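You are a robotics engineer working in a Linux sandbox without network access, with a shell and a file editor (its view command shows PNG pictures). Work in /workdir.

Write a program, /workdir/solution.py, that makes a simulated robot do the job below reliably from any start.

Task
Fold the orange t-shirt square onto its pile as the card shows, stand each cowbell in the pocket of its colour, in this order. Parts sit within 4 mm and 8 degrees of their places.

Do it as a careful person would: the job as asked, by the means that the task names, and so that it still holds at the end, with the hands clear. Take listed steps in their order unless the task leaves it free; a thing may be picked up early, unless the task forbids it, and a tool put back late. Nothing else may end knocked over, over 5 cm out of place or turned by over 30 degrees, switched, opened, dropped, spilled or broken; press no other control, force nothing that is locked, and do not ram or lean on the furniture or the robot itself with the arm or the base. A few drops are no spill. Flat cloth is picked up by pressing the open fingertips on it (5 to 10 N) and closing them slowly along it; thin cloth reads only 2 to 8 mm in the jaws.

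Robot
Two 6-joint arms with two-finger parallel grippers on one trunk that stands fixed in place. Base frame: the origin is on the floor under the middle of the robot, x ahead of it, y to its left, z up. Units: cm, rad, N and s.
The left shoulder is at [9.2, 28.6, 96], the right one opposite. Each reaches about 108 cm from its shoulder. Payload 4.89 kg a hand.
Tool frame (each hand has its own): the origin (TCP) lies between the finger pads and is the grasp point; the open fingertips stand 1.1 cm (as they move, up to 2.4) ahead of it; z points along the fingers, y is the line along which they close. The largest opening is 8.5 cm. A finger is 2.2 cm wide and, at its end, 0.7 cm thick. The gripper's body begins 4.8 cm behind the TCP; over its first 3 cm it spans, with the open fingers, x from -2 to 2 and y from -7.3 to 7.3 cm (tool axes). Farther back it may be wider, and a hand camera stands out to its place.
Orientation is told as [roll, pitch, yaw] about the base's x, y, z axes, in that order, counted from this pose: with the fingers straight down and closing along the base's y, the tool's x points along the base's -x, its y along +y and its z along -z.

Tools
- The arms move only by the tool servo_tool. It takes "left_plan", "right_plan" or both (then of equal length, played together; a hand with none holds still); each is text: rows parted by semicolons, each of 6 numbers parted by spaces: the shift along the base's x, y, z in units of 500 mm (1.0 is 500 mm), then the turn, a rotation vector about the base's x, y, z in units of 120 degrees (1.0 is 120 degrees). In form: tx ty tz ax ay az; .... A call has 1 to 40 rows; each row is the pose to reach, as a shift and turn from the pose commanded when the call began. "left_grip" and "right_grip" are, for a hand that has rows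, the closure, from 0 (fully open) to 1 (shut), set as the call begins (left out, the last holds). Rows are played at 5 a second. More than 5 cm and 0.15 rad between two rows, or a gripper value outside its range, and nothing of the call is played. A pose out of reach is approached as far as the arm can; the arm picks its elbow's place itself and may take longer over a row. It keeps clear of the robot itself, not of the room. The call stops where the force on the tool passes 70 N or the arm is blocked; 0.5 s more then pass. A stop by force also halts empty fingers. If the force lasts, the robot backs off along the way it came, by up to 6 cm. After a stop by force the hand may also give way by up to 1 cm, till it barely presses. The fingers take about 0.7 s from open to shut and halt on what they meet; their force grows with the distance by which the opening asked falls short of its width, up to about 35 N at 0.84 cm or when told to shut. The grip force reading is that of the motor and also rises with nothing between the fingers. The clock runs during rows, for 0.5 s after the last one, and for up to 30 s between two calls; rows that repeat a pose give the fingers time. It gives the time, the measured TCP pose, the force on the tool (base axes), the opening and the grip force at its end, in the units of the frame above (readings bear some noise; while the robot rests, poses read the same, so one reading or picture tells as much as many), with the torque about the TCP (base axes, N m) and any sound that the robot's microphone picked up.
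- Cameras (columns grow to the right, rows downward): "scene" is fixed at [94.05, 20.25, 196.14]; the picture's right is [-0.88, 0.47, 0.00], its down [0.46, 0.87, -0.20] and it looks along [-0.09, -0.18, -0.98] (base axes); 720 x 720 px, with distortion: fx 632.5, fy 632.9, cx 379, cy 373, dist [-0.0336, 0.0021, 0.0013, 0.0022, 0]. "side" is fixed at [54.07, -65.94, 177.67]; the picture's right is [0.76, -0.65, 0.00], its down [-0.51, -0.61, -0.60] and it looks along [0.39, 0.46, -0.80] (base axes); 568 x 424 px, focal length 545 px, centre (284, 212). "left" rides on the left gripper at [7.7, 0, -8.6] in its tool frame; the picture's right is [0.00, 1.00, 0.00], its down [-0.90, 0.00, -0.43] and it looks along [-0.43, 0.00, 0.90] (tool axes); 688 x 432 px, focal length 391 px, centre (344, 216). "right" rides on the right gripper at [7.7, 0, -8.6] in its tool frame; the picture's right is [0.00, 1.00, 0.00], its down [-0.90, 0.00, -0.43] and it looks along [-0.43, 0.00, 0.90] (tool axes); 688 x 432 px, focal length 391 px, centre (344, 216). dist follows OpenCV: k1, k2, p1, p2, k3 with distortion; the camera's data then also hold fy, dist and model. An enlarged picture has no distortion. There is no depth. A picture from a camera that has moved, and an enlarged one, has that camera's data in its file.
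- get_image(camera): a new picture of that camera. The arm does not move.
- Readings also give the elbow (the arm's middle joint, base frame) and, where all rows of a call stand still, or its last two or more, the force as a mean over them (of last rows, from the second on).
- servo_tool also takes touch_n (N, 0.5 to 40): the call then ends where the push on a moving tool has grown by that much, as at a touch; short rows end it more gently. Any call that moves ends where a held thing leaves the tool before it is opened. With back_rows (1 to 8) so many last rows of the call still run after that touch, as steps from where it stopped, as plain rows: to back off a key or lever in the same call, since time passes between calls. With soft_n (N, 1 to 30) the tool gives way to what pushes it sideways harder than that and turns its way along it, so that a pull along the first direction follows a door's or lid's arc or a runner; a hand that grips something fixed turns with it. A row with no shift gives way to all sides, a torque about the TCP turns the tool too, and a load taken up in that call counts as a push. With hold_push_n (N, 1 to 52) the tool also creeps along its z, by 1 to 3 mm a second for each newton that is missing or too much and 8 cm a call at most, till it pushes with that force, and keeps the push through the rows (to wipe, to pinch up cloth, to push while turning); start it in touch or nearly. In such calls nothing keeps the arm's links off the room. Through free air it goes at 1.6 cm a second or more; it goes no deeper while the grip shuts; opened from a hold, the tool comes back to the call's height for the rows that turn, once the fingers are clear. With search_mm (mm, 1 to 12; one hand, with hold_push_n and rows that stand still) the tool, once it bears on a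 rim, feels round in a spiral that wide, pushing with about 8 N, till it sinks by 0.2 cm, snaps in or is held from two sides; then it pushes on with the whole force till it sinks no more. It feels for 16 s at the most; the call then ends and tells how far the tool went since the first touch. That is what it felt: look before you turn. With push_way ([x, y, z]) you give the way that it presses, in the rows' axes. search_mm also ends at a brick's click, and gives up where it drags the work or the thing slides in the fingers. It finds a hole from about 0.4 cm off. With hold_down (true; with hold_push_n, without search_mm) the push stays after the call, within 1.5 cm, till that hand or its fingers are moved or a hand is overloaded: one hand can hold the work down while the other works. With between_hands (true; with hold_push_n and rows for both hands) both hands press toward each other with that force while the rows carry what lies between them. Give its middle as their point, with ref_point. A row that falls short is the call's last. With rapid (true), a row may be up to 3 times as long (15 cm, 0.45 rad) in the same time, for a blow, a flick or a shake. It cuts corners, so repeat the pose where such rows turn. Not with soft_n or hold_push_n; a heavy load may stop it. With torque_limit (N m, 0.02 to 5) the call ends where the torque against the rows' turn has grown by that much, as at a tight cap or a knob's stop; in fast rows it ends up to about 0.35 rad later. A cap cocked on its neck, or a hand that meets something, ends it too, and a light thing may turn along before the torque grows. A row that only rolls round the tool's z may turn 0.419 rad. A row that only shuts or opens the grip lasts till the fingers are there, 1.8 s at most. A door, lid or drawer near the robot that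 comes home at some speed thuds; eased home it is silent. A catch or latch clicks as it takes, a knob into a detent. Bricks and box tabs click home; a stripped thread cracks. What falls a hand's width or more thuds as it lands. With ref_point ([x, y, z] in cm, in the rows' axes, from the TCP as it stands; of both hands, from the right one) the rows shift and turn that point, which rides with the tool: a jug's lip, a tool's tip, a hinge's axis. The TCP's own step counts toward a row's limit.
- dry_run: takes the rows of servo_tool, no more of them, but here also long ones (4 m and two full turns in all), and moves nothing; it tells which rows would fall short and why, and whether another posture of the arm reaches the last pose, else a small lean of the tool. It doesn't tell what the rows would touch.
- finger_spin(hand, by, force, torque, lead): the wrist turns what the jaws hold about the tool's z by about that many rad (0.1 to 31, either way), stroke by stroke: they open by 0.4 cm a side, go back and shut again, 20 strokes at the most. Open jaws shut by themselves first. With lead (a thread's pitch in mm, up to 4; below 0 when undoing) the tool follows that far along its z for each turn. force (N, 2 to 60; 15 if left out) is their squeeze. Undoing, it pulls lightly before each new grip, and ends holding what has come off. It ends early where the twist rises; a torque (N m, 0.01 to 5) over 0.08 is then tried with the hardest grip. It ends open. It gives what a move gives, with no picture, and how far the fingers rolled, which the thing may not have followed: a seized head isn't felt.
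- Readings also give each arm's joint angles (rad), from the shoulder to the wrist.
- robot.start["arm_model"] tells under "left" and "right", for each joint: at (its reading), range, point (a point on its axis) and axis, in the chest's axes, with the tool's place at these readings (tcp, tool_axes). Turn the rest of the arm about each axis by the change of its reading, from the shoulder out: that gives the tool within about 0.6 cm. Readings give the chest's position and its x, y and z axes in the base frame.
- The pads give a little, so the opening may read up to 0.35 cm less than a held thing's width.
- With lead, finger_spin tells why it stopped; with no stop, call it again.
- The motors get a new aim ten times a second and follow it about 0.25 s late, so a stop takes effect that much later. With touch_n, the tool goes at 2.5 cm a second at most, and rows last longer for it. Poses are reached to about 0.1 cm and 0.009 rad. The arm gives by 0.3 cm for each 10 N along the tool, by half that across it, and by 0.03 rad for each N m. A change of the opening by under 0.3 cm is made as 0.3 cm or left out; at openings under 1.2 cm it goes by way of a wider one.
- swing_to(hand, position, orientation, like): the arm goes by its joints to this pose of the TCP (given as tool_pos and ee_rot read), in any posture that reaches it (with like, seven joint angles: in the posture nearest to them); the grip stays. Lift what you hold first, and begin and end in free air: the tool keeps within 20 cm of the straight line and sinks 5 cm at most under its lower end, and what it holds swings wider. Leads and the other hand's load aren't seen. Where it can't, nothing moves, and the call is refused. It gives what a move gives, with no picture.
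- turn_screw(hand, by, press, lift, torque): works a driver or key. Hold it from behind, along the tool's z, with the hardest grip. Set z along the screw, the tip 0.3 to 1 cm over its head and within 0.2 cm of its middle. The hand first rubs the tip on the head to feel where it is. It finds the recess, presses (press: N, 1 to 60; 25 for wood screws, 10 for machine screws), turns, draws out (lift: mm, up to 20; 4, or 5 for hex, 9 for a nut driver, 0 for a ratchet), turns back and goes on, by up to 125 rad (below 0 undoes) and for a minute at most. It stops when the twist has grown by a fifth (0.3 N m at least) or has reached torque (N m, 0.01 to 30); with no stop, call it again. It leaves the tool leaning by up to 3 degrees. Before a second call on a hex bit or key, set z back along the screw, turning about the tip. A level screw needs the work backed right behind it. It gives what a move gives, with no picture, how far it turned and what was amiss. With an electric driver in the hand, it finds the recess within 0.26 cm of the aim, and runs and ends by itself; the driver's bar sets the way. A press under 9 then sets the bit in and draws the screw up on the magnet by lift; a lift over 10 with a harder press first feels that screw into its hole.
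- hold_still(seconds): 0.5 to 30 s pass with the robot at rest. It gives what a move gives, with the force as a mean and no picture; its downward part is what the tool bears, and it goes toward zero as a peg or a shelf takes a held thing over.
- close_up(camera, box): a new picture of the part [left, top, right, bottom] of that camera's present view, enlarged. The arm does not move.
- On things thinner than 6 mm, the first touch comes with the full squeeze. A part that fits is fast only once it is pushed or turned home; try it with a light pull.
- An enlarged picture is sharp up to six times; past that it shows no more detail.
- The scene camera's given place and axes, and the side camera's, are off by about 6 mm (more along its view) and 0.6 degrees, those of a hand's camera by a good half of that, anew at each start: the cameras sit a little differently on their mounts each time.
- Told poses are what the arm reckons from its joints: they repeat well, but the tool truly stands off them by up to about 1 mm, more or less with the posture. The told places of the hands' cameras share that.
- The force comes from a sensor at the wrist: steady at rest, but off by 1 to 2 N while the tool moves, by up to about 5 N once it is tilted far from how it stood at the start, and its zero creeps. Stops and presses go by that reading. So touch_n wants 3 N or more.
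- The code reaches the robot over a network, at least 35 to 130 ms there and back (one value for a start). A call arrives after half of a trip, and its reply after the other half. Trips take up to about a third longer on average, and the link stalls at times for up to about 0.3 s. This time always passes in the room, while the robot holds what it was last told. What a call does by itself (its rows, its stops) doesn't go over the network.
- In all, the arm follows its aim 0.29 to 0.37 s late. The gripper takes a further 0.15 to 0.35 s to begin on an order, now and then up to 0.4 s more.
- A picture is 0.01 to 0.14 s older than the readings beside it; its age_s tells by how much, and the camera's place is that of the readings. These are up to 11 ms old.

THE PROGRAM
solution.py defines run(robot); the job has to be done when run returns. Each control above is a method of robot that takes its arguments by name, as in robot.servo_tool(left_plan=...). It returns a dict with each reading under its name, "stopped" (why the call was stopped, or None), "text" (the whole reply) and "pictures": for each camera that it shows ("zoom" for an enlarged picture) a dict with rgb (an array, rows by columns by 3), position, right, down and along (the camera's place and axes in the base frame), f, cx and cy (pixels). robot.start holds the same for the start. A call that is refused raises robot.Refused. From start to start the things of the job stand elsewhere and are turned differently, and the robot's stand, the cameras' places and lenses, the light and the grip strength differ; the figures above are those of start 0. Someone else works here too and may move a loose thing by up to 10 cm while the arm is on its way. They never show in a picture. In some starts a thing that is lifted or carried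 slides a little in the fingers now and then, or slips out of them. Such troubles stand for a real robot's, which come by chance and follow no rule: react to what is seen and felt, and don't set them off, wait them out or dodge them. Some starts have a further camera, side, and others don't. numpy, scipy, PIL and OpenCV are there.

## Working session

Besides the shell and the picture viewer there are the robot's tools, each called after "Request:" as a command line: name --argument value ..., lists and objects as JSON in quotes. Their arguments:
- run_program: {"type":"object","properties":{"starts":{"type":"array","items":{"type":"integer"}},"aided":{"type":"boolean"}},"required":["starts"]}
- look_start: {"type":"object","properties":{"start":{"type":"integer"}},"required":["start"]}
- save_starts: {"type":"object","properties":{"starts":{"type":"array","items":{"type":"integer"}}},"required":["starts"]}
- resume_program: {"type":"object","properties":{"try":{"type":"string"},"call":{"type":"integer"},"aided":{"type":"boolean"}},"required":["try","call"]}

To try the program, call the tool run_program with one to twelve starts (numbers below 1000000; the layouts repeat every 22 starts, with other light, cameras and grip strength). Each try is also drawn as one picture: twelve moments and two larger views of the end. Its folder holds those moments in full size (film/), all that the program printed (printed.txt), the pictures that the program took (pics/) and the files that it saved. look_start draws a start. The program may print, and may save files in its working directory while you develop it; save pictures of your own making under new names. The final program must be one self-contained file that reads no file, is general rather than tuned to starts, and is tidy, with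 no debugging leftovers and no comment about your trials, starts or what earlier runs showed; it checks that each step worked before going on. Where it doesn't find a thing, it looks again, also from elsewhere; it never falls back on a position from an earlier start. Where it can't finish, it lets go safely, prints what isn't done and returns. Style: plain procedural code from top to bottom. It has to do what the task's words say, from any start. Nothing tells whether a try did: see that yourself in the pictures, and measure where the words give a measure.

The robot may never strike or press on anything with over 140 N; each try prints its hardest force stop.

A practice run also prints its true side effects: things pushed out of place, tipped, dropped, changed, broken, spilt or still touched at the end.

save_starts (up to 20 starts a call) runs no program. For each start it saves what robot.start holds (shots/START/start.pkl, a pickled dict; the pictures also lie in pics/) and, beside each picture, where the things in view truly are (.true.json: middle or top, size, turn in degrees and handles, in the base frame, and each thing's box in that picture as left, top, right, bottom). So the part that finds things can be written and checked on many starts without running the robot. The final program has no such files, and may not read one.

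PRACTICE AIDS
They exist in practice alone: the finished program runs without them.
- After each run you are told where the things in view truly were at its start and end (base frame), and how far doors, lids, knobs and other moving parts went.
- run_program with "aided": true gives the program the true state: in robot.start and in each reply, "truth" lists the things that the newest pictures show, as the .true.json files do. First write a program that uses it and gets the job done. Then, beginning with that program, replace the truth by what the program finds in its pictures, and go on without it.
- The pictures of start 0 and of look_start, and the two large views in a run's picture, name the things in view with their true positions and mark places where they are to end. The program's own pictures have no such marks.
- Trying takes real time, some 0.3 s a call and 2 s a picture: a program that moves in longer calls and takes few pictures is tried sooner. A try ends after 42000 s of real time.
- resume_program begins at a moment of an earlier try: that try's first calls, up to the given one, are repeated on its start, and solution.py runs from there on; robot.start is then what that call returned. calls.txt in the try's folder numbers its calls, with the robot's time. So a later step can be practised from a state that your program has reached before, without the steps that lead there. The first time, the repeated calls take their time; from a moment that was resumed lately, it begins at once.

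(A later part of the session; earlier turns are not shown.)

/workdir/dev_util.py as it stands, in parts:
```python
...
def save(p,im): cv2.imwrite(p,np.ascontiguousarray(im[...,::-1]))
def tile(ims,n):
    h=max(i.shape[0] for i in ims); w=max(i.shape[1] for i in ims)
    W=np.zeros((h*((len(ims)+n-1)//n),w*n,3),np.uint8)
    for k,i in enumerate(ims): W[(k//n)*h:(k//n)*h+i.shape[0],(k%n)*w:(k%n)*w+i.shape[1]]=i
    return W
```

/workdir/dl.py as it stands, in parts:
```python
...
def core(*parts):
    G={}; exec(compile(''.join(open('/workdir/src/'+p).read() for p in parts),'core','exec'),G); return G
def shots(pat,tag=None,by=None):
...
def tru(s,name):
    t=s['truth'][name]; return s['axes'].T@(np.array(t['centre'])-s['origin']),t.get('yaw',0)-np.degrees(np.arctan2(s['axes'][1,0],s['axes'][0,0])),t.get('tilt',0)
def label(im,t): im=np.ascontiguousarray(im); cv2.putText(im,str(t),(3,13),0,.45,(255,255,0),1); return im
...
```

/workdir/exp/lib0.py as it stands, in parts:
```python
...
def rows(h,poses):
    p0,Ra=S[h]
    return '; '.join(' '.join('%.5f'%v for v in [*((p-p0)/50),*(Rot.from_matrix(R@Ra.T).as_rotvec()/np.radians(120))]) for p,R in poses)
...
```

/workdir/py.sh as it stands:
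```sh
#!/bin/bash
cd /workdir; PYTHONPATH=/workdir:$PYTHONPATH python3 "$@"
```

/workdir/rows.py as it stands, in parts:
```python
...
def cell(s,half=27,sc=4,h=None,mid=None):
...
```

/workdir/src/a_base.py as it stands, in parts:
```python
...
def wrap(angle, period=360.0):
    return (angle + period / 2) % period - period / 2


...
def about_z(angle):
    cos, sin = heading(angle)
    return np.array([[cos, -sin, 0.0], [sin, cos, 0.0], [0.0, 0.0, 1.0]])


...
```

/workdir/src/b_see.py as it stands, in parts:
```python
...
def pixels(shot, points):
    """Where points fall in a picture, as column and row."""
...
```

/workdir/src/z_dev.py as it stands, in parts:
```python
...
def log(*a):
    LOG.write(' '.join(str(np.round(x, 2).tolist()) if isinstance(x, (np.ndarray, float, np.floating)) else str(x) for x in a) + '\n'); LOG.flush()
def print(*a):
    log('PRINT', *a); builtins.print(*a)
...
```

```bash
cd /workdir && cat > tmp/v18.py <<'E'
from rows import *
pat=sys.argv[1]; rows={}
for s in shots(pat):
    by=s['by']
    if 'see_packet' in by and 'outline' in s and len(rows.get(s['dir'],[]))==0: rows.setdefault(s['dir'],[]).append(cell(s,16,8))
    if 'overhang' in by: rows[s['dir']].append(cell(s,16,8,5.0)); k=1
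    if s['tag']=='peek' and len(rows.get(s['dir'],[]))==2: rows[s['dir']].append(cv2.resize(s['shot']['rgb'][30:290,170:520],(346,257)))
out=[np.hstack(r) for r in rows.values() if len(r)==3]
save('/workdir/tmp/a.jpg',tile(out,2))
E
./py.sh tmp/v18.py '018*'; grep -h OVERHANG runs/018*/log.txt | cut -c1-100; for d in runs/018_*; do echo $d $(grep -m1 -o "END.*" $d/log.txt | cut -c1-1) $(grep -E '^[0-9]{3} ' $d/log.txt | tail -1 | grep -o 'real=[0-9]*'); done
```

```text
OVERHANG [1.98, 0.94, -0.24, 1.16] pile0 [17.7, -84.1, 1.0] 12 pile1 [16.8, -85.4, 3.1] 14 {'centre'
OVERHANG [1.76, 1.93, -0.19, 1.98] pile0 [15.5, -78.8, 1.0] -8 pile1 [14.5, -78.6, 3.1] -6 {'centre'
OVERHANG [2.72, 0.96, -0.02, 2.12] pile0 [14.7, -71.3, 1.0] -8 pile1 [13.7, -71.2, 3.1] -5 {'centre'
OVERHANG [1.41, 1.73, 0.02, 1.16] pile0 [13.5, -70.2, 1.0] -4 pile1 [12.5, -70.4, 3.1] -1 {'centre':
OVERHANG [1.95, -0.15, -0.17, 1.74] pile0 [15.7, -85.2, 1.0] 6 pile1 [14.6, -86.3, 3.1] 8 {'centre':
OVERHANG [2.22, 1.93, -0.18, 0.32] pile0 [15.7, -71.6, 1.0] -25 pile1 [14.8, -72.0, 3.1] -22 {'centr
OVERHANG [0.88, 3.43, -0.2, 0.22] pile0 [16.3, -69.3, 1.0] -32 pile1 [15.4, -69.6, 3.1] -29 {'centre
OVERHANG [1.23, 0.3, -0.14, 1.97] pile0 [15.9, -76.0, 1.0] 19 pile1 [14.9, -76.9, 3.1] 21 {'centre':
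OVERHANG [2.86, 0.05, 0.01, 1.52] pile0 [14.4, -71.5, 1.0] -6 pile1 [13.5, -71.5, 3.1] -3 {'centre':
OVERHANG [1.66, 1.54, -0.12, 1.03] pile0 [16.4, -64.9, 1.0] 27 pile1 [15.8, -65.3, 3.1] 29 {'centre'
runs/018_start1628 E real=5419
runs/018_start1629 E real=5206
runs/018_start1630 E real=313
runs/018_start1631 E real=5408
runs/018_start1632 E real=5150
runs/018_start1633 E real=5350
runs/018_start1635 E real=5197
runs/018_start1636 E real=4837
runs/018_start1638 E real=89
runs/018_start1641 E real=5129
runs/018_start1645 E real=5183
runs/018_start1647 E real=7376
```

View /workdir/tmp/a.jpg

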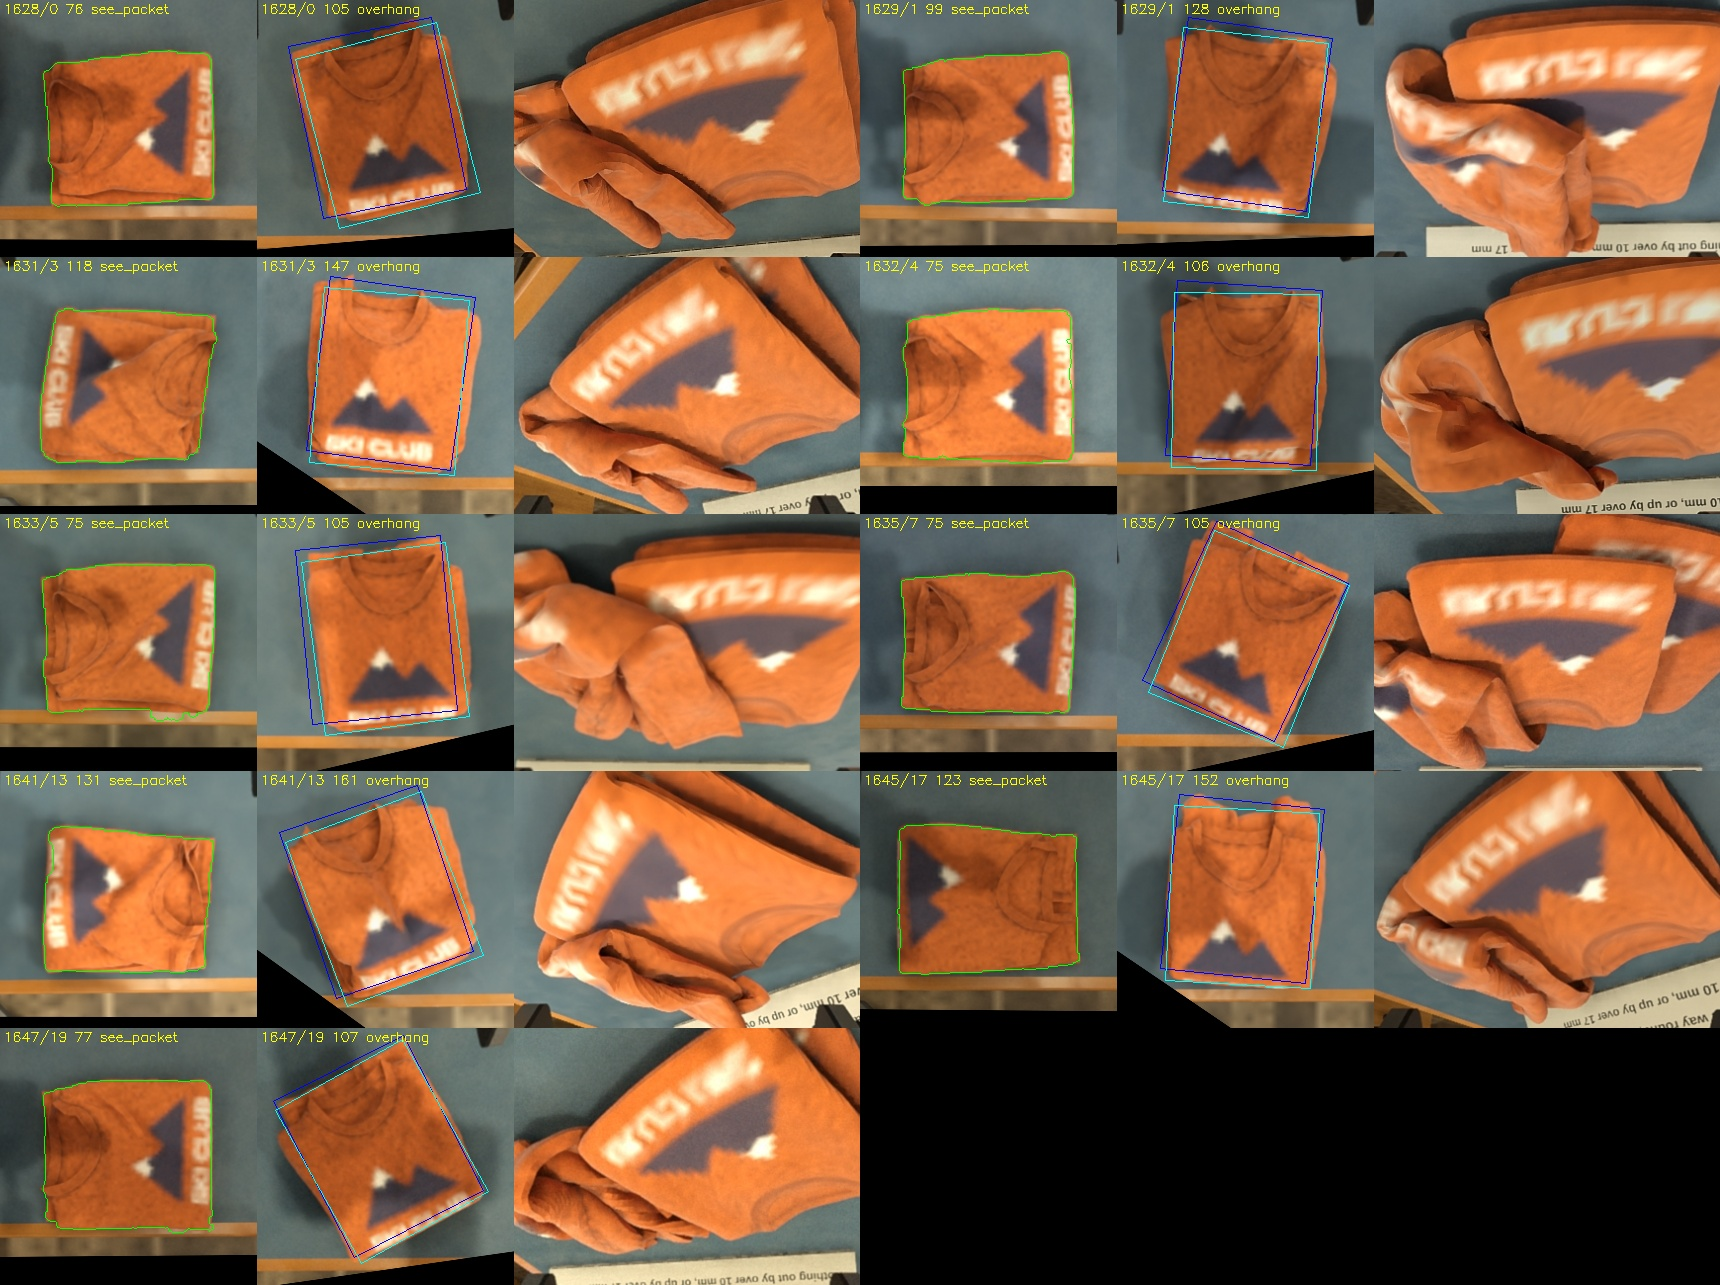

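```bash
cd /workdir && cat > tmp/t18.py <<'E'
from dl import *
G=core('a_base.py'); g=type('g',(),G)
for s in shots(sys.argv[1],by=sys.argv[2] if len(sys.argv)>2 else 'overhang'):
    t=s['truth']['orange t-shirt']; p,y,_=tru(s,'pile1'); y=g.wrap(y+90,180); R=g.about_z(y)
    L=lambda q:((np.array(q)-s['origin'])@s['axes']-(*p[:2],0))@R
    C=L(t['corners']); 
    print(s['start'],s['start']%22,'x',C[:,0].min().round(1),C[:,0].max().round(1),'y',C[:,1].min().round(1),C[:,1].max().round(1),'corners',C.round(1).tolist(),'top',round(t['top_z']-74,1),'neck',L(t['neck']).round(1),'hem',L(t['own_corners'])[:2,:2].round(1).tolist())
print(t.keys(), s['truth']['pile1'])
E
./py.sh tmp/t18.py '018*'; cat > tmp/v18b.py <<'E'
from rows import *
out=[]
for s in shots(sys.argv[1],tag='snap'):
    if s['shot']['camera']=='side':
        sh=s['shot']; p=(np.array(s['reply']['left_tool_pos'])+s['reply']['right_tool_pos'])/2; p=(p-s['origin'])@s['axes']; p[2]=max(p[2]-10,5)
        u,v=g.pixels(sh,p).astype(int); im=np.pad(sh['rgb'],((200,200),(200,200),(0,0)))[v+110:v+290,u+110:u+290]
        if im.shape[:2]==(180,180): out.append(label(cv2.resize(im,None,fx=2,fy=2),s['start']))
save('/workdir/tmp/a.jpg',tile(out,4))
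E
./py.sh tmp/v18b.py '018*'
```

```text
1628 0 x -9.7 11.8 y -7.5 9.7 corners [[-8.9, 9.7, 5.4], [-9.7, -7.5, 6.2], [11.8, -6.8, 5.2], [11.7, 9.4, 3.7]] top 7.9 neck [ 9.9 -0.9  6.2] hem [[11.7, 2.8], [11.6, -2.2]]
1629 1 x -10.0 11.0 y -8.7 9.3 corners [[-10.0, -8.3, 4.7], [11.0, -8.7, 5.5], [10.8, 7.5, 6.1], [-9.2, 9.3, 5.4]] top 9.7 neck [9.3 0.4 7.2] hem [[8.3, 5.2], [10.7, -3.2]]
1631 3 x -9.7 11.3 y -8.8 10.4 corners [[-9.7, -8.8, 5.4], [9.9, -8.7, 4.8], [11.3, 10.4, 4.9], [-8.3, 9.1, 5.7]] top 8.1 neck [10.4  2.3  5. ] hem [[11.7, 6.1], [8.2, -4.4]]
1632 4 x -9.7 11.1 y -9.3 10.4 corners [[-9.7, 8.9, 5.8], [-7.3, -9.0, 6.1], [11.1, -9.3, 4.4], [7.2, 10.4, 5.5]] top 8.2 neck [ 9.9 -0.8  6.3] hem [[10.4, 7.4], [10.4, -1.7]]
1633 5 x -10.0 12.0 y -8.6 8.6 corners [[-9.1, 8.6, 5.7], [-10.0, -8.6, 5.8], [11.8, -8.6, 4.4], [12.0, 8.1, 4.9]] top 8.1 neck [ 9.2 -2.   5.5] hem [[11.2, 1.7], [11.0, -2.4]]
1635 7 x -10.1 11.9 y -8.5 10.0 corners [[-10.1, -7.6, 5.4], [11.6, -8.5, 4.3], [11.9, 10.0, 4.4], [-9.2, 8.7, 6.5]] top 7.8 neck [ 9.1 -2.   5.3] hem [[12.6, 4.6], [11.9, -2.5]]
1636 8 x -9.8 8.1 y -8.4 11.9 corners [[-9.7, -7.3, 5.6], [8.1, -8.4, 5.8], [6.6, 11.9, 6.1], [-9.8, 8.8, 6.3]] top 8.9 neck [9.5 0.8 7.3] hem [[7.8, 1.2], [9.6, -0.5]]
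1641 13 x -9.1 10.4 y -8.1 9.8 corners [[-8.9, 7.5, 6.3], [-9.1, -8.1, 5.2], [10.4, -6.9, 5.4], [8.1, 9.8, 4.8]] top 11.2 neck [9.5 2.8 7.1] hem [[6.4, 7.3], [9.8, -2.6]]
1645 17 x -10.7 12.0 y -8.9 8.5 corners [[-10.7, -8.9, 5.6], [12.0, -7.7, 5.1], [11.0, 7.7, 5.1], [-9.9, 8.5, 5.4]] top 8.5 neck [7.3 1.7 6.5] hem [[10.5, 4.2], [11.2, -3.4]]
1647 19 x -10.8 11.3 y -9.6 9.6 corners [[-10.1, 9.6, 6.0], [-10.8, -8.0, 5.6], [10.7, -9.6, 4.7], [11.3, 8.2, 5.5]] top 7.7 neck [ 8.8 -0.8  4.8] hem [[11.1, 2.1], [11.1, -3.3]]
dict_keys(['name', 'centre', 'corners', 'top_z', 'own_corners', 'lies_open', 'neck']) {'name': 'folded orange t-shirt', 'centre': [83.4, -31.1, 77.1], 'size': [18.9, 22.9, 2.1], 'yaw': -61.0, 'tilt': 0, 'foot_top_z': [76.1, 78.2]}
```

View /workdir/tmp/a.jpg

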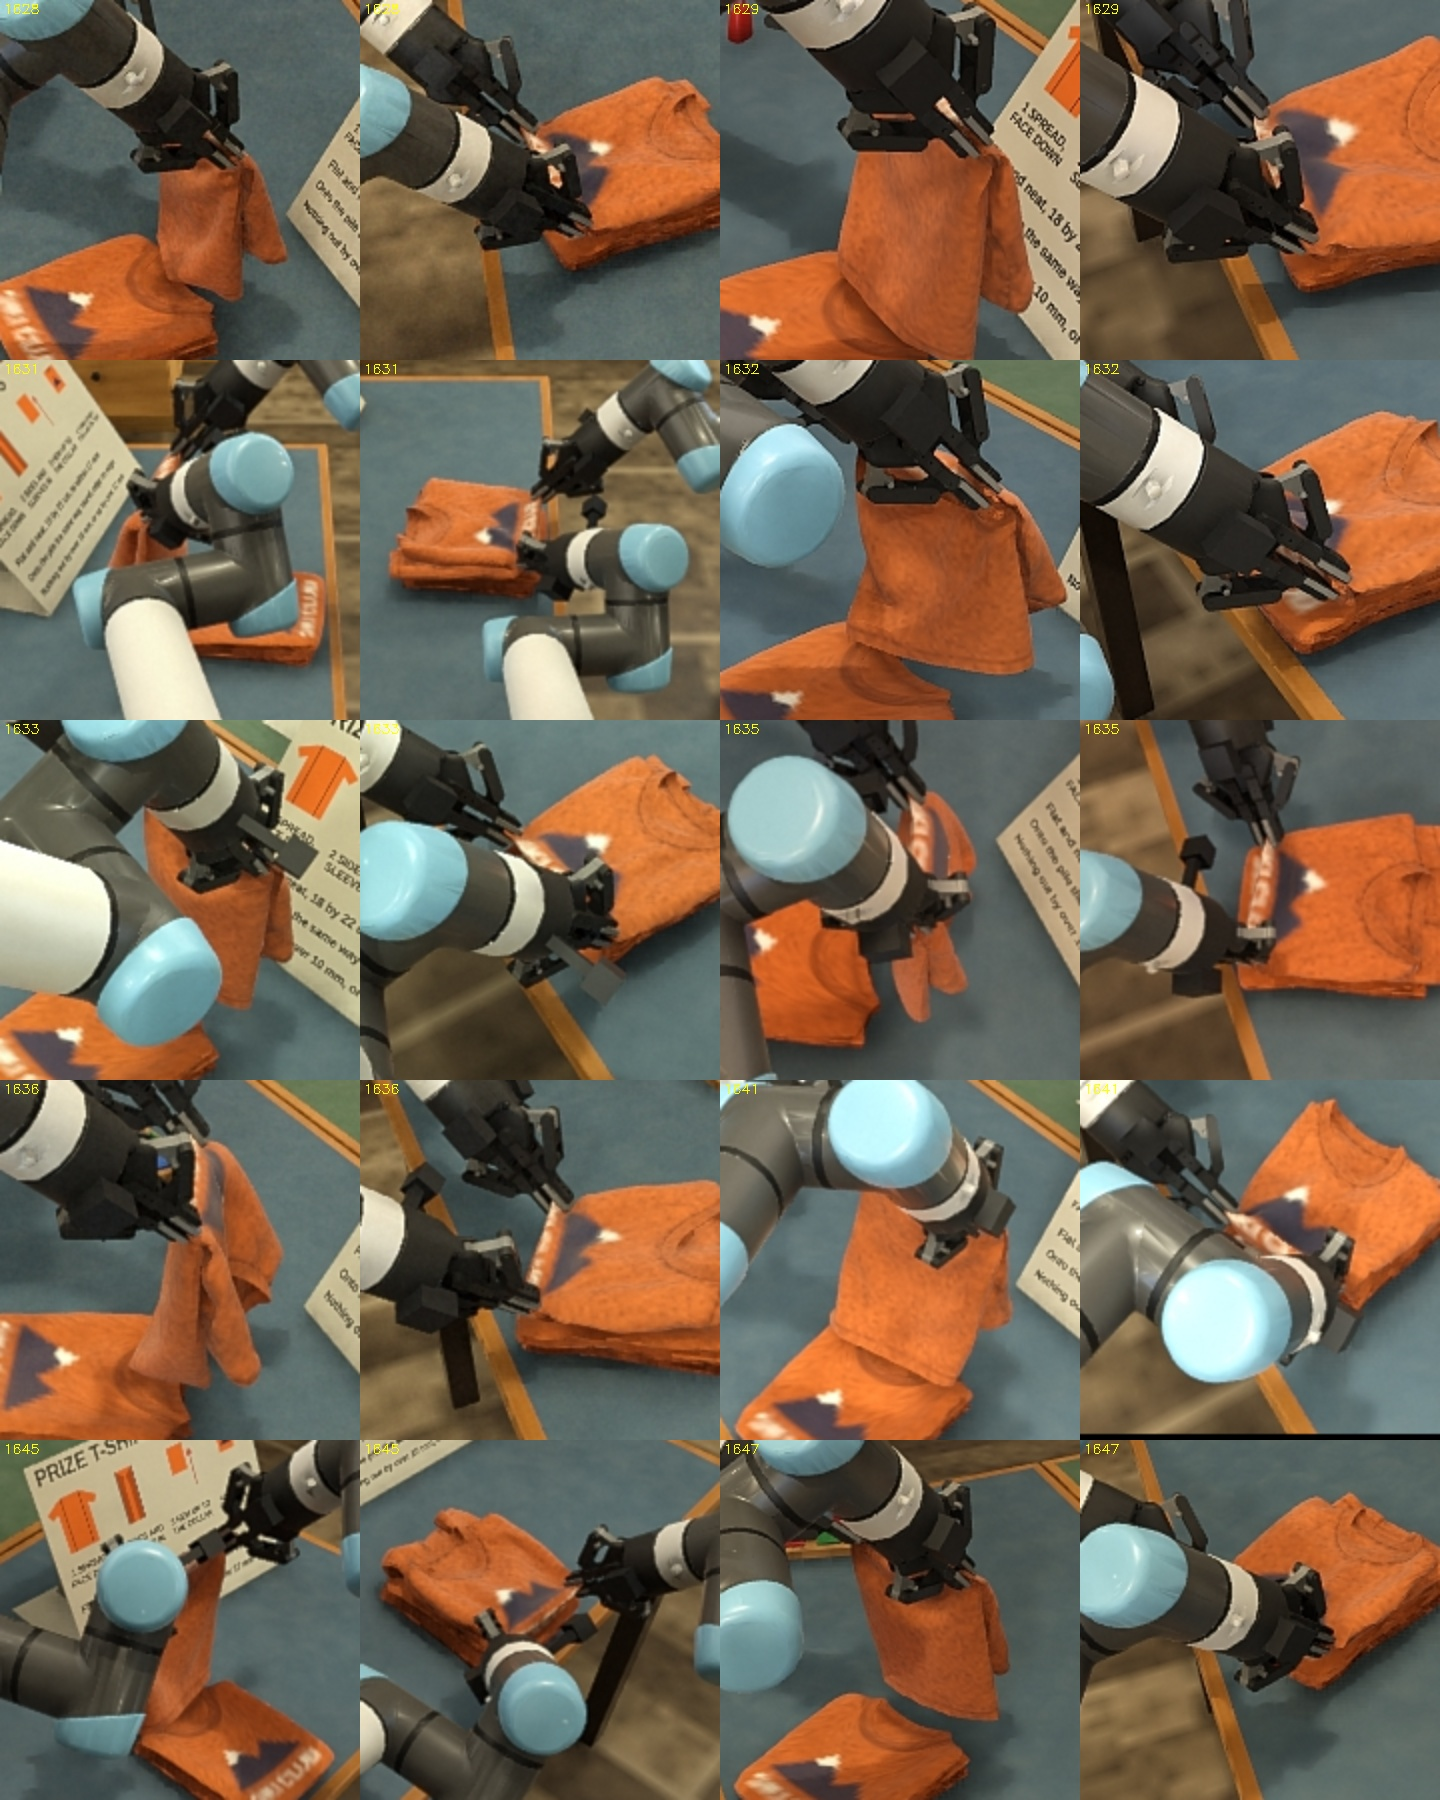

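```bash
cd /workdir && cat > tmp/v18c.py <<'E'
from rows import *
out={}
for s in shots(sys.argv[1],tag='peek'):
    out.setdefault(s['dir'],[]).append(label(s['shot']['rgb'][10:300,130:560],'%d top %.1f'%(s['start'],s['truth']['orange t-shirt']['top_z']-74)))
save('/workdir/tmp/a.jpg',tile([r[int(sys.argv[2])] for r in out.values() if len(r)>int(sys.argv[2])],4))
E
./py.sh tmp/v18c.py '018*' 0; cat > tmp/tz.py <<'E'
from dl import *
r={}
for s in shots(sys.argv[1]):
    if 'outline' in s or 'overhang' in s['by']: r.setdefault(s['start'],[]).append('%s %.1f'%(s['by'].split('<')[-1][:9],s['truth']['orange t-shirt']['top_z']-74))
for k,v in r.items(): print(k,*v,sep=' | ')
E
./py.sh tmp/tz.py '018*'
```

```text
1628 | fold_shir 11.8 | lay_face_ 3.8 | fold_far_ 2.7 | fold_in_h 3.4 | see_packe 4.4 | see_packe 4.4 | put_on_pi 7.9
1629 | fold_shir 11.8 | lay_face_ 4.2 | fold_far_ 2.5 | fold_in_h 3.3 | see_packe 3.8 | see_packe 3.8 | put_on_pi 9.7
1631 | fold_shir 11.8 | lay_face_ 4.4 | fold_far_ 4.6 | fold_in_h 4.0 | fold_in_h 3.8 | see_packe 4.5 | see_packe 4.5 | put_on_pi 8.1
1632 | fold_shir 11.8 | lay_face_ 3.1 | fold_far_ 3.0 | fold_in_h 3.3 | see_packe 3.5 | see_packe 3.5 | put_on_pi 8.2
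1633 | fold_shir 11.8 | lay_face_ 3.5 | fold_far_ 2.5 | fold_in_h 4.2 | see_packe 4.0 | see_packe 4.0 | put_on_pi 8.1
1635 | fold_shir 11.8 | lay_face_ 3.4 | fold_far_ 3.5 | fold_in_h 3.9 | see_packe 4.4 | see_packe 4.4 | put_on_pi 7.8
1636 | fold_shir 11.8 | lay_face_ 3.5 | fold_far_ 2.9 | fold_in_h 4.4 | see_packe 3.6 | see_packe 3.6 | put_on_pi 8.9
1641 | fold_shir 11.8 | lay_face_ 3.5 | fold_far_ 3.4 | fold_in_h 4.3 | see_packe 4.4 | see_packe 4.4 | put_on_pi 11.2
1645 | fold_shir 11.8 | lay_face_ 4.0 | fold_far_ 3.6 | fold_in_h 4.1 | see_packe 4.7 | see_packe 4.7 | put_on_pi 8.5
1647 | fold_shir 11.8 | lay_face_ 3.5 | fold_far_ 2.6 | fold_in_h 3.7 | see_packe 4.3 | see_packe 4.3 | put_on_pi 7.7
```

View /workdir/tmp/a.jpg

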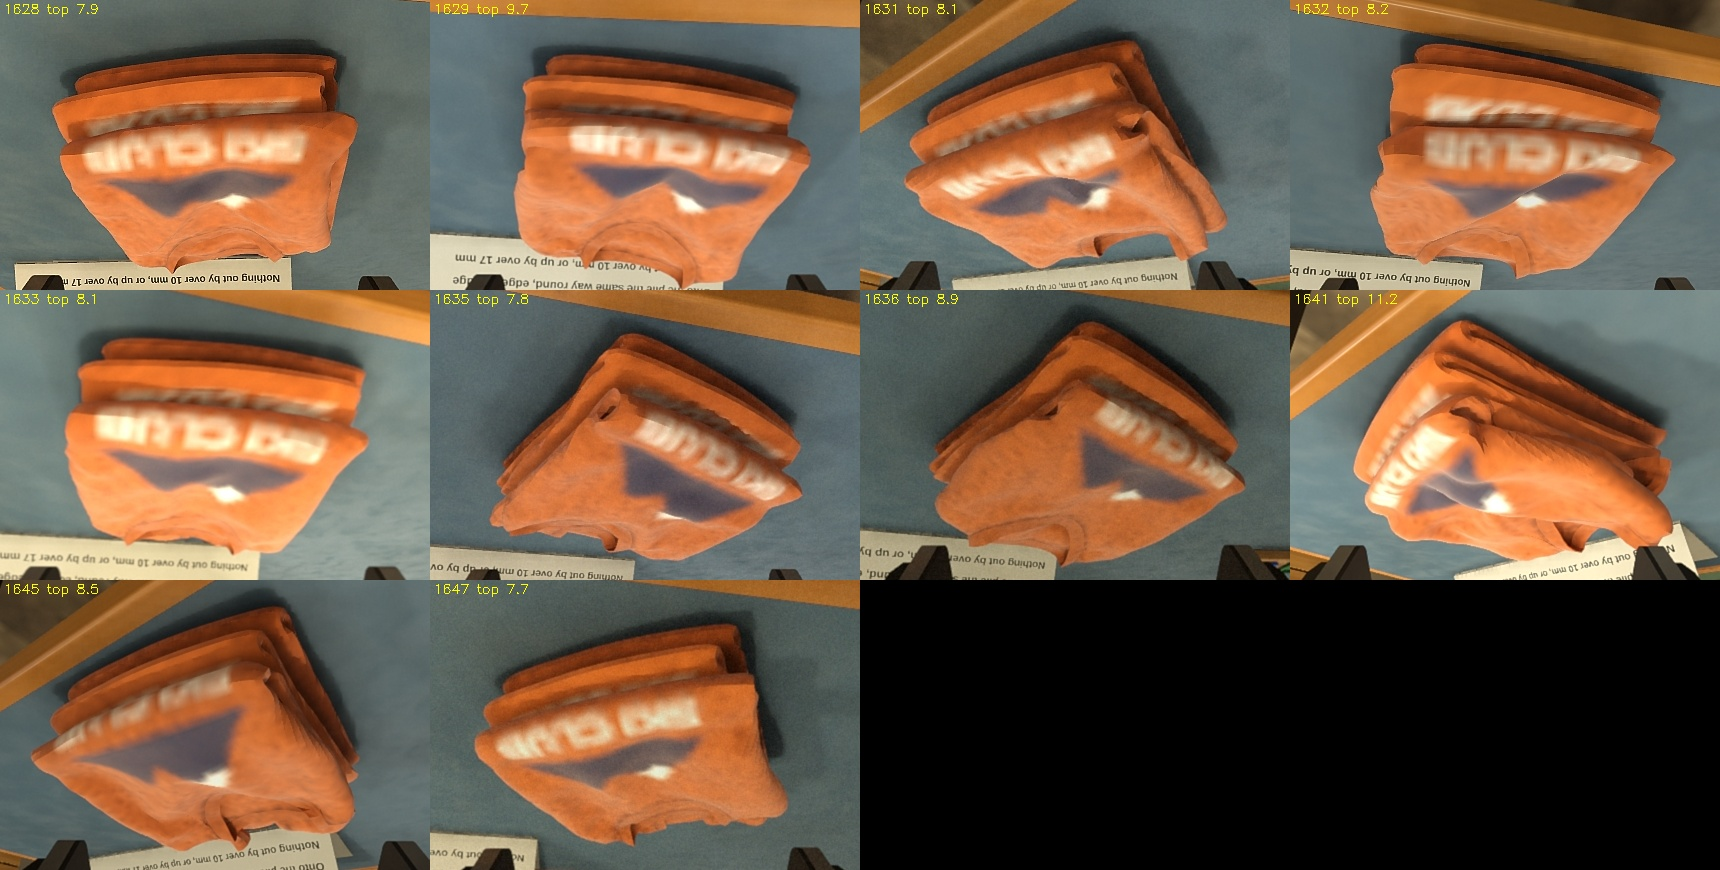

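```bash
cd /workdir && cat > tmp/neck.py <<'E'
from dl import *
import re
G=core('a_base.py','b_see.py','c_find.py','d_things.py','e_shirt.py'); g=type('g',(),G)
r={}
for s in shots(sys.argv[1]):
    if 'outline' not in s or s['outline'] is None: continue
    by=s['by'].split('<')[-1]
    if by.startswith('fold_shir'): continue
    m=re.search(r'WORKPLACE (\S+) (\S+)',open(s['dir']+'/log.txt').read()); line,mir=float(m[1]),float(m[2])
    F=lambda p:(np.array(p)[...,:2]-(0,line))*(1,mir); t=s['truth']['orange t-shirt']; T=lambda q:F((np.array(q)-s['origin'])@s['axes'])
    o=F(s['outline']); n=T(t['neck']); oc=T(t['own_corners']); y0,y1=o[:,1].min(),o[:,1].max()
    def ex(y): k=o[np.abs(o[:,1]-y)<0.5,0]; return k.min(),k.max()
    if by.startswith('fold_far'): txt='NEARFOLD neck-near %.1f hemfar-near %.1f len %.1f'%(n[0]-ex(y0+8)[0],oc[:2,0].max()-ex(y1-3)[0],y1-y0)
    elif by.startswith('fold_in_h'): a,b=ex(y0+8); c,d=ex(y1-3); txt='STRIP w %.1f/%.1f neck off %.1f hemgap %.1f/%.1f'%(b-a,d-c,n[0]-(a+b)/2,oc[:2,0].min()-c,d-oc[:2,0].max())
    elif by.startswith('see_p'): a,b=ex(y1-6); txt='PACK w %.1f neck off %.1f neck-end %.1f hem-end %.1f'%(b-a,n[0]-(a+b)/2,n[1]-y1,oc[:2,1].mean()-y1)
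    else: continue
    r.setdefault((s['start'],s['start']%22),{})[by[:8]]=txt
for k,v in r.items(): print(k,*v.values(),sep=' | ')
E
./py.sh tmp/neck.py '018*'; grep -E 'lift_onto_pile' runs/018_start1641/log.txt | cut -c1-230; grep -vE '^[0-9]{3} ' runs/018_start1647/log.txt | sed -n '/SLIDEPILE/,$p' | cut -c1-200 | sed -n 8,50p
```

```text
(1628, 0) | NEARFOLD neck-near 9.5 hemfar-near 22.9 len 44.0 | STRIP w 17.0/16.7 neck off 1.0 hemgap 6.1/6.7 | PACK w 18.2 neck off 0.5 neck-end -1.2 hem-end -0.9
(1629, 1) | NEARFOLD neck-near 8.5 hemfar-near 22.9 len 44.7 | STRIP w 17.7/16.0 neck off -0.1 hemgap 5.7/6.9 | PACK w 17.8 neck off -0.9 neck-end -0.8 hem-end -0.7
(1631, 3) | NEARFOLD neck-near 10.2 hemfar-near 17.8 len 43.7 | STRIP w 17.7/17.0 neck off 2.1 hemgap 4.7/5.8 | PACK w 18.3 neck off 1.0 neck-end -1.8 hem-end -3.1
(1632, 4) | NEARFOLD neck-near 9.8 hemfar-near 24.1 len 44.3 | STRIP w 18.2/17.2 neck off 1.0 hemgap 7.0/7.2 | PACK w 18.3 neck off 0.5 neck-end -0.8 hem-end -0.8
(1633, 5) | NEARFOLD neck-near 8.8 hemfar-near 24.0 len 44.5 | STRIP w 17.2/16.8 neck off 0.4 hemgap 6.4/6.9 | PACK w 18.0 neck off 0.1 neck-end -1.8 hem-end -0.7
(1635, 7) | NEARFOLD neck-near 9.9 hemfar-near 23.3 len 44.2 | STRIP w 16.5/16.2 neck off 1.5 hemgap 6.5/6.7 | PACK w 17.2 neck off 1.4 neck-end -1.9 hem-end -0.3
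(1636, 8) | NEARFOLD neck-near 9.3 hemfar-near 22.9 len 44.2 | STRIP w 17.7/15.2 neck off 0.6 hemgap 5.9/7.2 | PACK w 18.5 neck off 0.4 neck-end -1.6 hem-end -0.5
(1641, 13) | NEARFOLD neck-near 10.1 hemfar-near 23.3 len 44.5 | STRIP w 16.8/16.3 neck off 1.9 hemgap 6.6/7.3 | PACK w 17.0 neck off 1.4 neck-end -2.6 hem-end -1.9
(1645, 17) | NEARFOLD neck-near 9.7 hemfar-near 24.7 len 44.5 | STRIP w 17.7/16.2 neck off 1.2 hemgap 5.9/7.5 | PACK w 16.8 neck off 2.0 neck-end -3.4 hem-end -1.1
(1647, 19) | NEARFOLD neck-near 9.1 hemfar-near 23.3 len 44.5 | STRIP w 18.2/16.5 neck off 0.5 hemgap 6.8/7.4 | PACK w 18.5 neck off 0.7 neck-end -1.5 hem-end -1.1
SHIRT see_packet<lift_onto_pile<put_on_pile x 2.91 21.25 y -62.06 -40.56 area 350.54 rect [11.65, -51.14] -3.63 [9.18, 10.46] TRUE None
142 travel<pinch<lift_onto_pile t=358.0 real=3017   | l [19.1, -42.6, 6.6] F[-0.5, 0.6, -1.7] w4.07 g0 | r [5.5, -41.6, 6.3] F[-0.6, -0.5, 0.5] w4.07 g0
143 pinch<lift_onto_pile<put_on_pile t=359.8 real=3055   | l [19.1, -42.7, 0.9] F[-2.9, -0.5, 8.1] w4.11 g1 | r [5.5, -41.6, 0.6] F[-0.8, -1.1, 8.4] w4.16 g2
144 pinch<lift_onto_pile<put_on_pile t=361.4 real=3125   | l [19.1, -42.6, 0.7] F[-1.2, 1.0, 2.4] w0.48 g37 | r [5.6, -41.8, 0.8] F[1.4, -1.0, 12.1] w0.55 g37
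PINCH lift_onto_pile<put_on_pile<fold_shirt True l [19.1, -42.6, 0.2] lean 37 w0.48 r [5.5, -41.6, 0.1] lean 14 w0.55
145 draw_cloth<lift_onto_pile<put_on_pile t=370.2 real=3473   | l [23.4, -66.3, 24.0] F[0.1, 0.6, -0.2] w0.40 g37 | r [28.0, -79.1, 24.0] F[-2.5, 2.1, 0.8] w0.48 g37
146 draw_cloth<lift_onto_pile<put_on_pile t=371.2 real=3513   | l [23.5, -66.3, 24.0] F[0.1, 0.8, -0.5] w0.40 g37 | r [28.0, -79.1, 24.0] F[-2.3, 2.0, 0.9] w0.48 g36
151 draw_cloth<lift_onto_pile<put_on_pile t=376.8 real=3769   | l [5.2, -73.0, 6.0] F[0.3, 0.5, -0.4] w0.40 g36 | r [9.8, -85.8, 6.0] F[-2.3, 3.4, 0.3] w0.48 g37
156 let_go<lift_onto_pile<put_on_pile t=379.2 real=3884   | l [5.1, -72.9, 6.2] F[-1.0, -0.2, -0.8] w2.99 g0 | r [9.7, -85.8, 6.2] F[-1.6, 2.6, 0.2] w2.97 g0
157 let_go<lift_onto_pile<put_on_pile t=380.9 real=3926   | l [3.4, -70.3, 16.7] F[-0.5, 0.1, -0.6] w2.99 g0 | r [7.6, -87.4, 17.2] F[-2.5, 2.6, -0.1] w2.97 g0
PILE [18.41, -76.04] 112.72 [19.19, 10.77] pile0 [16.6, -65.5, 1.0] 27 pile1 [16.1, -67.3, 3.1] 31
PILE [22.9, -94.83] -68.37 [15.1, 10.39] pile0 [22.7, -88.1, 1.0] 27 pile1 [22.2, -89.9, 3.1] 31
SLIDEPILE [24.32, -98.41] [22.9, -94.83] -68.37 [15.1, 10.39] pile0 [22.7, -88.1, 1.0] 27 pile1 [22.2, -89.9, 3.1] 31 None
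SURVEY board [22.88, -12.39] 255.32 gre[8.1, -16.0] gol[24.1, -6.1] sil[6.3, -7.5] blu[4.2, -12.7] red[32.9, -6.5] seated 0
SURVEY board [17.51, -27.18] 178.32 gre[8.1, -16.1] gol[24.1, -6.2] sil[6.3, -7.6] blu[4.2, -12.7] red[32.8, -6.6] seated 0
PICK gold ('left', 0, 2.5, [17.8, -16.4])
HELD gold fit-exp [0.0, 0.0, 0.1] swing 0.0 true-exp [0.06, 0.0, 0.0] tilt 0 true-fit [0.06, 0.0, -0.1] board true-fit [-0.02, -0.07, 0.0]
LOWER -0.05
CARRIED gold True {'into_pocket': True}
SURVEY board [17.52, -27.15] 178.32 gol[17.8, -16.4] gre[8.1, -16.1] sil[6.3, -7.5] blu[4.2, -12.7] red[32.9, -6.4] seated 1
PICK silver ('left', 0, 2.5, [17.7, -21.8])
CARRIED silver False {'into_pocket': True}
SURVEY board [17.55, -27.17] 178.32 gol[17.9, -16.4] gre[8.1, -16.1] sil[1.2, -8.5] LYING blu[4.2, -12.7] red[33.0, -6.5] seated 1
PICK red ('left', 14, 2.5, [17.5, -27.2])
HELD red fit-exp [-0.0, 0.0, -0.0] swing -0.0 true-exp [-0.01, 0.04, -0.01] tilt 0 true-fit [-0.01, 0.04, -0.01] board true-fit [-0.02, -0.07, 0.0]
LOWER 0.01
CARRIED red True {'into_pocket': True}
SURVEY board [17.55, -27.17] 178.32 gol[17.9, -16.4] red[17.5, -27.2] gre[8.1, -16.0] sil[1.2, -8.4] LYING blu[4.2, -12.7] seated 2
PICK green ('left', 0, 2.5, [17.4, -32.6])
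HELD green fit-exp [-0.05, -0.0, 0.1] swing 0.0 true-exp [0.0, 0.1, -0.05] tilt 0 true-fit [0.05, 0.1, -0.15] board true-fit [0.01, -0.07, -0.0]
LOWER 0.5
LOWER 0.51
LOWER 0.5
LOWER 0.49
LOWER -0.1
CARRIED green True {'into_pocket': True}
SURVEY board [17.53, -27.17] 178.32 gre[17.4, -32.6] gol[17.8, -16.4] red[17.5, -27.2] sil[1.2, -8.4] LYING blu[4.1, -12.7] seated 3
PICK blue ('left', 14, 2.5, [17.2, -38.0])
HELD blue fit-exp [0.05, -0.0, 0.1] swing -0.0 true-exp [0.07, -0.04, -0.04] tilt 0 true-fit [0.02, -0.04, -0.14] board true-fit [-0.04, -0.11, -0.01]
LOWER -0.07
CARRIED blue True {'into_pocket': True}
SURVEY board [17.53, -27.15] 178.48 gre[17.4, -32.6] gol[17.8, -16.4] blu[17.2, -37.9] red[17.5, -27.2] sil[1.2, -8.4] LYING seated 4
PICK silver ('left', 38, 3.6, [7.0, -26.5])
LOWER 0.02
CARRIED silver True {}
ASIDE silver True
SURVEY board [17.56, -27.17] 178.32 gre[17.4, -32.6] gol[17.9, -16.4] blu[17.2, -38.0] red[17.6, -27.2] sil[7.2, -26.3] seated 4
PICK silver ('left', 0, 2.5, [17.7, -21.8])
CARRIED silver False {'into_pocket': True}
SURVEY board [17.53, -27.14] 178.32 gre[17.4, -32.5] gol[17.8, -16.3] blu[17.2, -37.9] red[17.5, -27.1] sil[5.3, -18.4] seated 4
PICK silver ('left', 0, 2.5, [17.7, -21.7])
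HELD silver fit-exp [1.69, -0.0, -0.55] swing 24.0 true-exp [1.23, -0.08, 1.29] tilt 97 true-fit [0.72, -0.08, 1.59] board true-fit [-0.09, -0.07, 0.0]
LOWER 0.13
```

```bash
cd /workdir && awk '/PICK silver/{c++} c>=1' runs/018_start1647/log.txt | grep -vE 'travel<|let_go_of' | grep -n -A22 -m2 'PICK silver.*17.7, -21.7' | cut -c1-250 | head -60; echo; grep -E 'PICK|HELD|CARRIED|CHECK|ASIDE' runs/018_start1647/log.txt | tail -32 | cut -c1-170
```

```text
82:PICK silver ('left', 0, 2.5, [17.7, -21.7])
83-259 carry_bell<seat_bells t=575.2 real=5247   | l [17.6, -21.7, 5.7] F[0.2, 0.0, 0.1] w2.50 g41
84-HELD silver fit-exp [1.69, -0.0, -0.55] swing 24.0 true-exp [1.23, -0.08, 1.29] tilt 97 true-fit [0.72, -0.08, 1.59] board true-fit [-0.09, -0.07, 0.0]
85-261 seat_held_bell<carry_bell<seat_bells t=577.1 real=5255   | l [18.5, -22.0, 5.0] F[2.0, -0.6, 2.9] w2.50 g42
86-262 lower_bell<seat_held_bell<carry_bell t=578.0 real=5257   | l [18.6, -22.0, 5.0] F[2.5, -0.5, 4.0] w2.50 g42
87-263 lower_bell<seat_held_bell<carry_bell t=580.4 real=5265 STOP stopped in row 9 (left hand): the force on the too  | l [18.7, -21.9, 3.7] F[1.9, -0.2, 0.2] w2.50 g42
88-LOWER 0.13
89-CARRIED silver True {'into_pocket': True}
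90-CHECK False ['blue', 'gold', 'green', 'red']
91-SURVEY board [17.52, -27.15] 178.48 blu[17.2, -37.9] gre[17.4, -32.5] gol[17.8, -16.4] red[17.5, -27.1] sil[17.4, -21.8] LYING seated 4
92-283 drag_bell<set_aside<seat_bells t=621.8 real=5373 STOP stopped in row 11 (left hand): the force on the to  | l [18.1, -21.9, 6.0] F[0.0, 0.2, 1.8] w0.00 g33
93-284 drag_bell<set_aside<seat_bells t=626.1 real=5385   | l [4.0, -22.0, 3.8] F[0.3, 0.2, 0.2] w0.00 g33
94-285 drag_bell<set_aside<seat_bells t=628.3 real=5390   | l [3.9, -22.0, 17.0] F[0.8, -0.2, -0.2] w0.00 g33
95-DRAGBELL silver True
96-ASIDE silver True
97-SURVEY board [17.55, -27.13] 178.48 blu[17.3, -37.9] gre[17.4, -32.5] gol[17.8, -16.3] red[17.6, -27.1] sil[16.8, -21.8] LYING seated 4
98-301 drag_bell<set_aside<seat_bells t=663.2 real=5480 STOP stopped in row 12 (left hand): the force on the to  | l [17.5, -21.8, 5.9] F[-0.7, 0.4, 1.6] w0.00 g22
99-302 drag_bell<set_aside<seat_bells t=667.3 real=5491   | l [4.0, -21.9, 4.0] F[0.3, 0.3, 0.3] w0.00 g23
100-303 drag_bell<set_aside<seat_bells t=669.4 real=5496   | l [4.0, -22.0, 17.1] F[0.1, 0.0, -0.2] w0.00 g23
101-DRAGBELL silver True
102-ASIDE silver True
103-SURVEY board [17.52, -27.15] 178.48 blu[17.2, -37.9] gre[17.4, -32.5] gol[17.8, -16.4] red[17.5, -27.1] sil[16.9, -21.8] LYING seated 4
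104-319 drag_bell<set_aside<seat_bells t=705.4 real=5606 STOP stopped in row 12 (left hand): the force on the to  | l [17.6, -22.0, 6.0] F[-0.1, 0.1, 1.3] w0.00 g33

CARRIED red True {'into_pocket': True}
PICK green ('left', 0, 2.5, [17.4, -32.6])
HELD green fit-exp [-0.05, -0.0, 0.1] swing 0.0 true-exp [0.0, 0.1, -0.05] tilt 0 true-fit [0.05, 0.1, -0.15] board true-fit [0.01, -0.07, -0.0]
CARRIED green True {'into_pocket': True}
PICK blue ('left', 14, 2.5, [17.2, -38.0])
HELD blue fit-exp [0.05, -0.0, 0.1] swing -0.0 true-exp [0.07, -0.04, -0.04] tilt 0 true-fit [0.02, -0.04, -0.14] board true-fit [-0.04, -0.11, -0.01]
CARRIED blue True {'into_pocket': True}
PICK silver ('left', 38, 3.6, [7.0, -26.5])
CARRIED silver True {}
ASIDE silver True
PICK silver ('left', 0, 2.5, [17.7, -21.8])
CARRIED silver False {'into_pocket': True}
PICK silver ('left', 0, 2.5, [17.7, -21.7])
HELD silver fit-exp [1.69, -0.0, -0.55] swing 24.0 true-exp [1.23, -0.08, 1.29] tilt 97 true-fit [0.72, -0.08, 1.59] board true-fit [-0.09, -0.07, 0.0]
CARRIED silver True {'into_pocket': True}
CHECK False ['blue', 'gold', 'green', 'red']
ASIDE silver True
ASIDE silver True
ASIDE silver True
ASIDE silver True
ASIDE silver True
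ASIDE silver True
ASIDE silver True
ASIDE silver True
ASIDE silver True
ASIDE silver True
ASIDE silver True
ASIDE silver True
ASIDE silver True
ASIDE silver True
ASIDE silver True
ASIDE silver True
```

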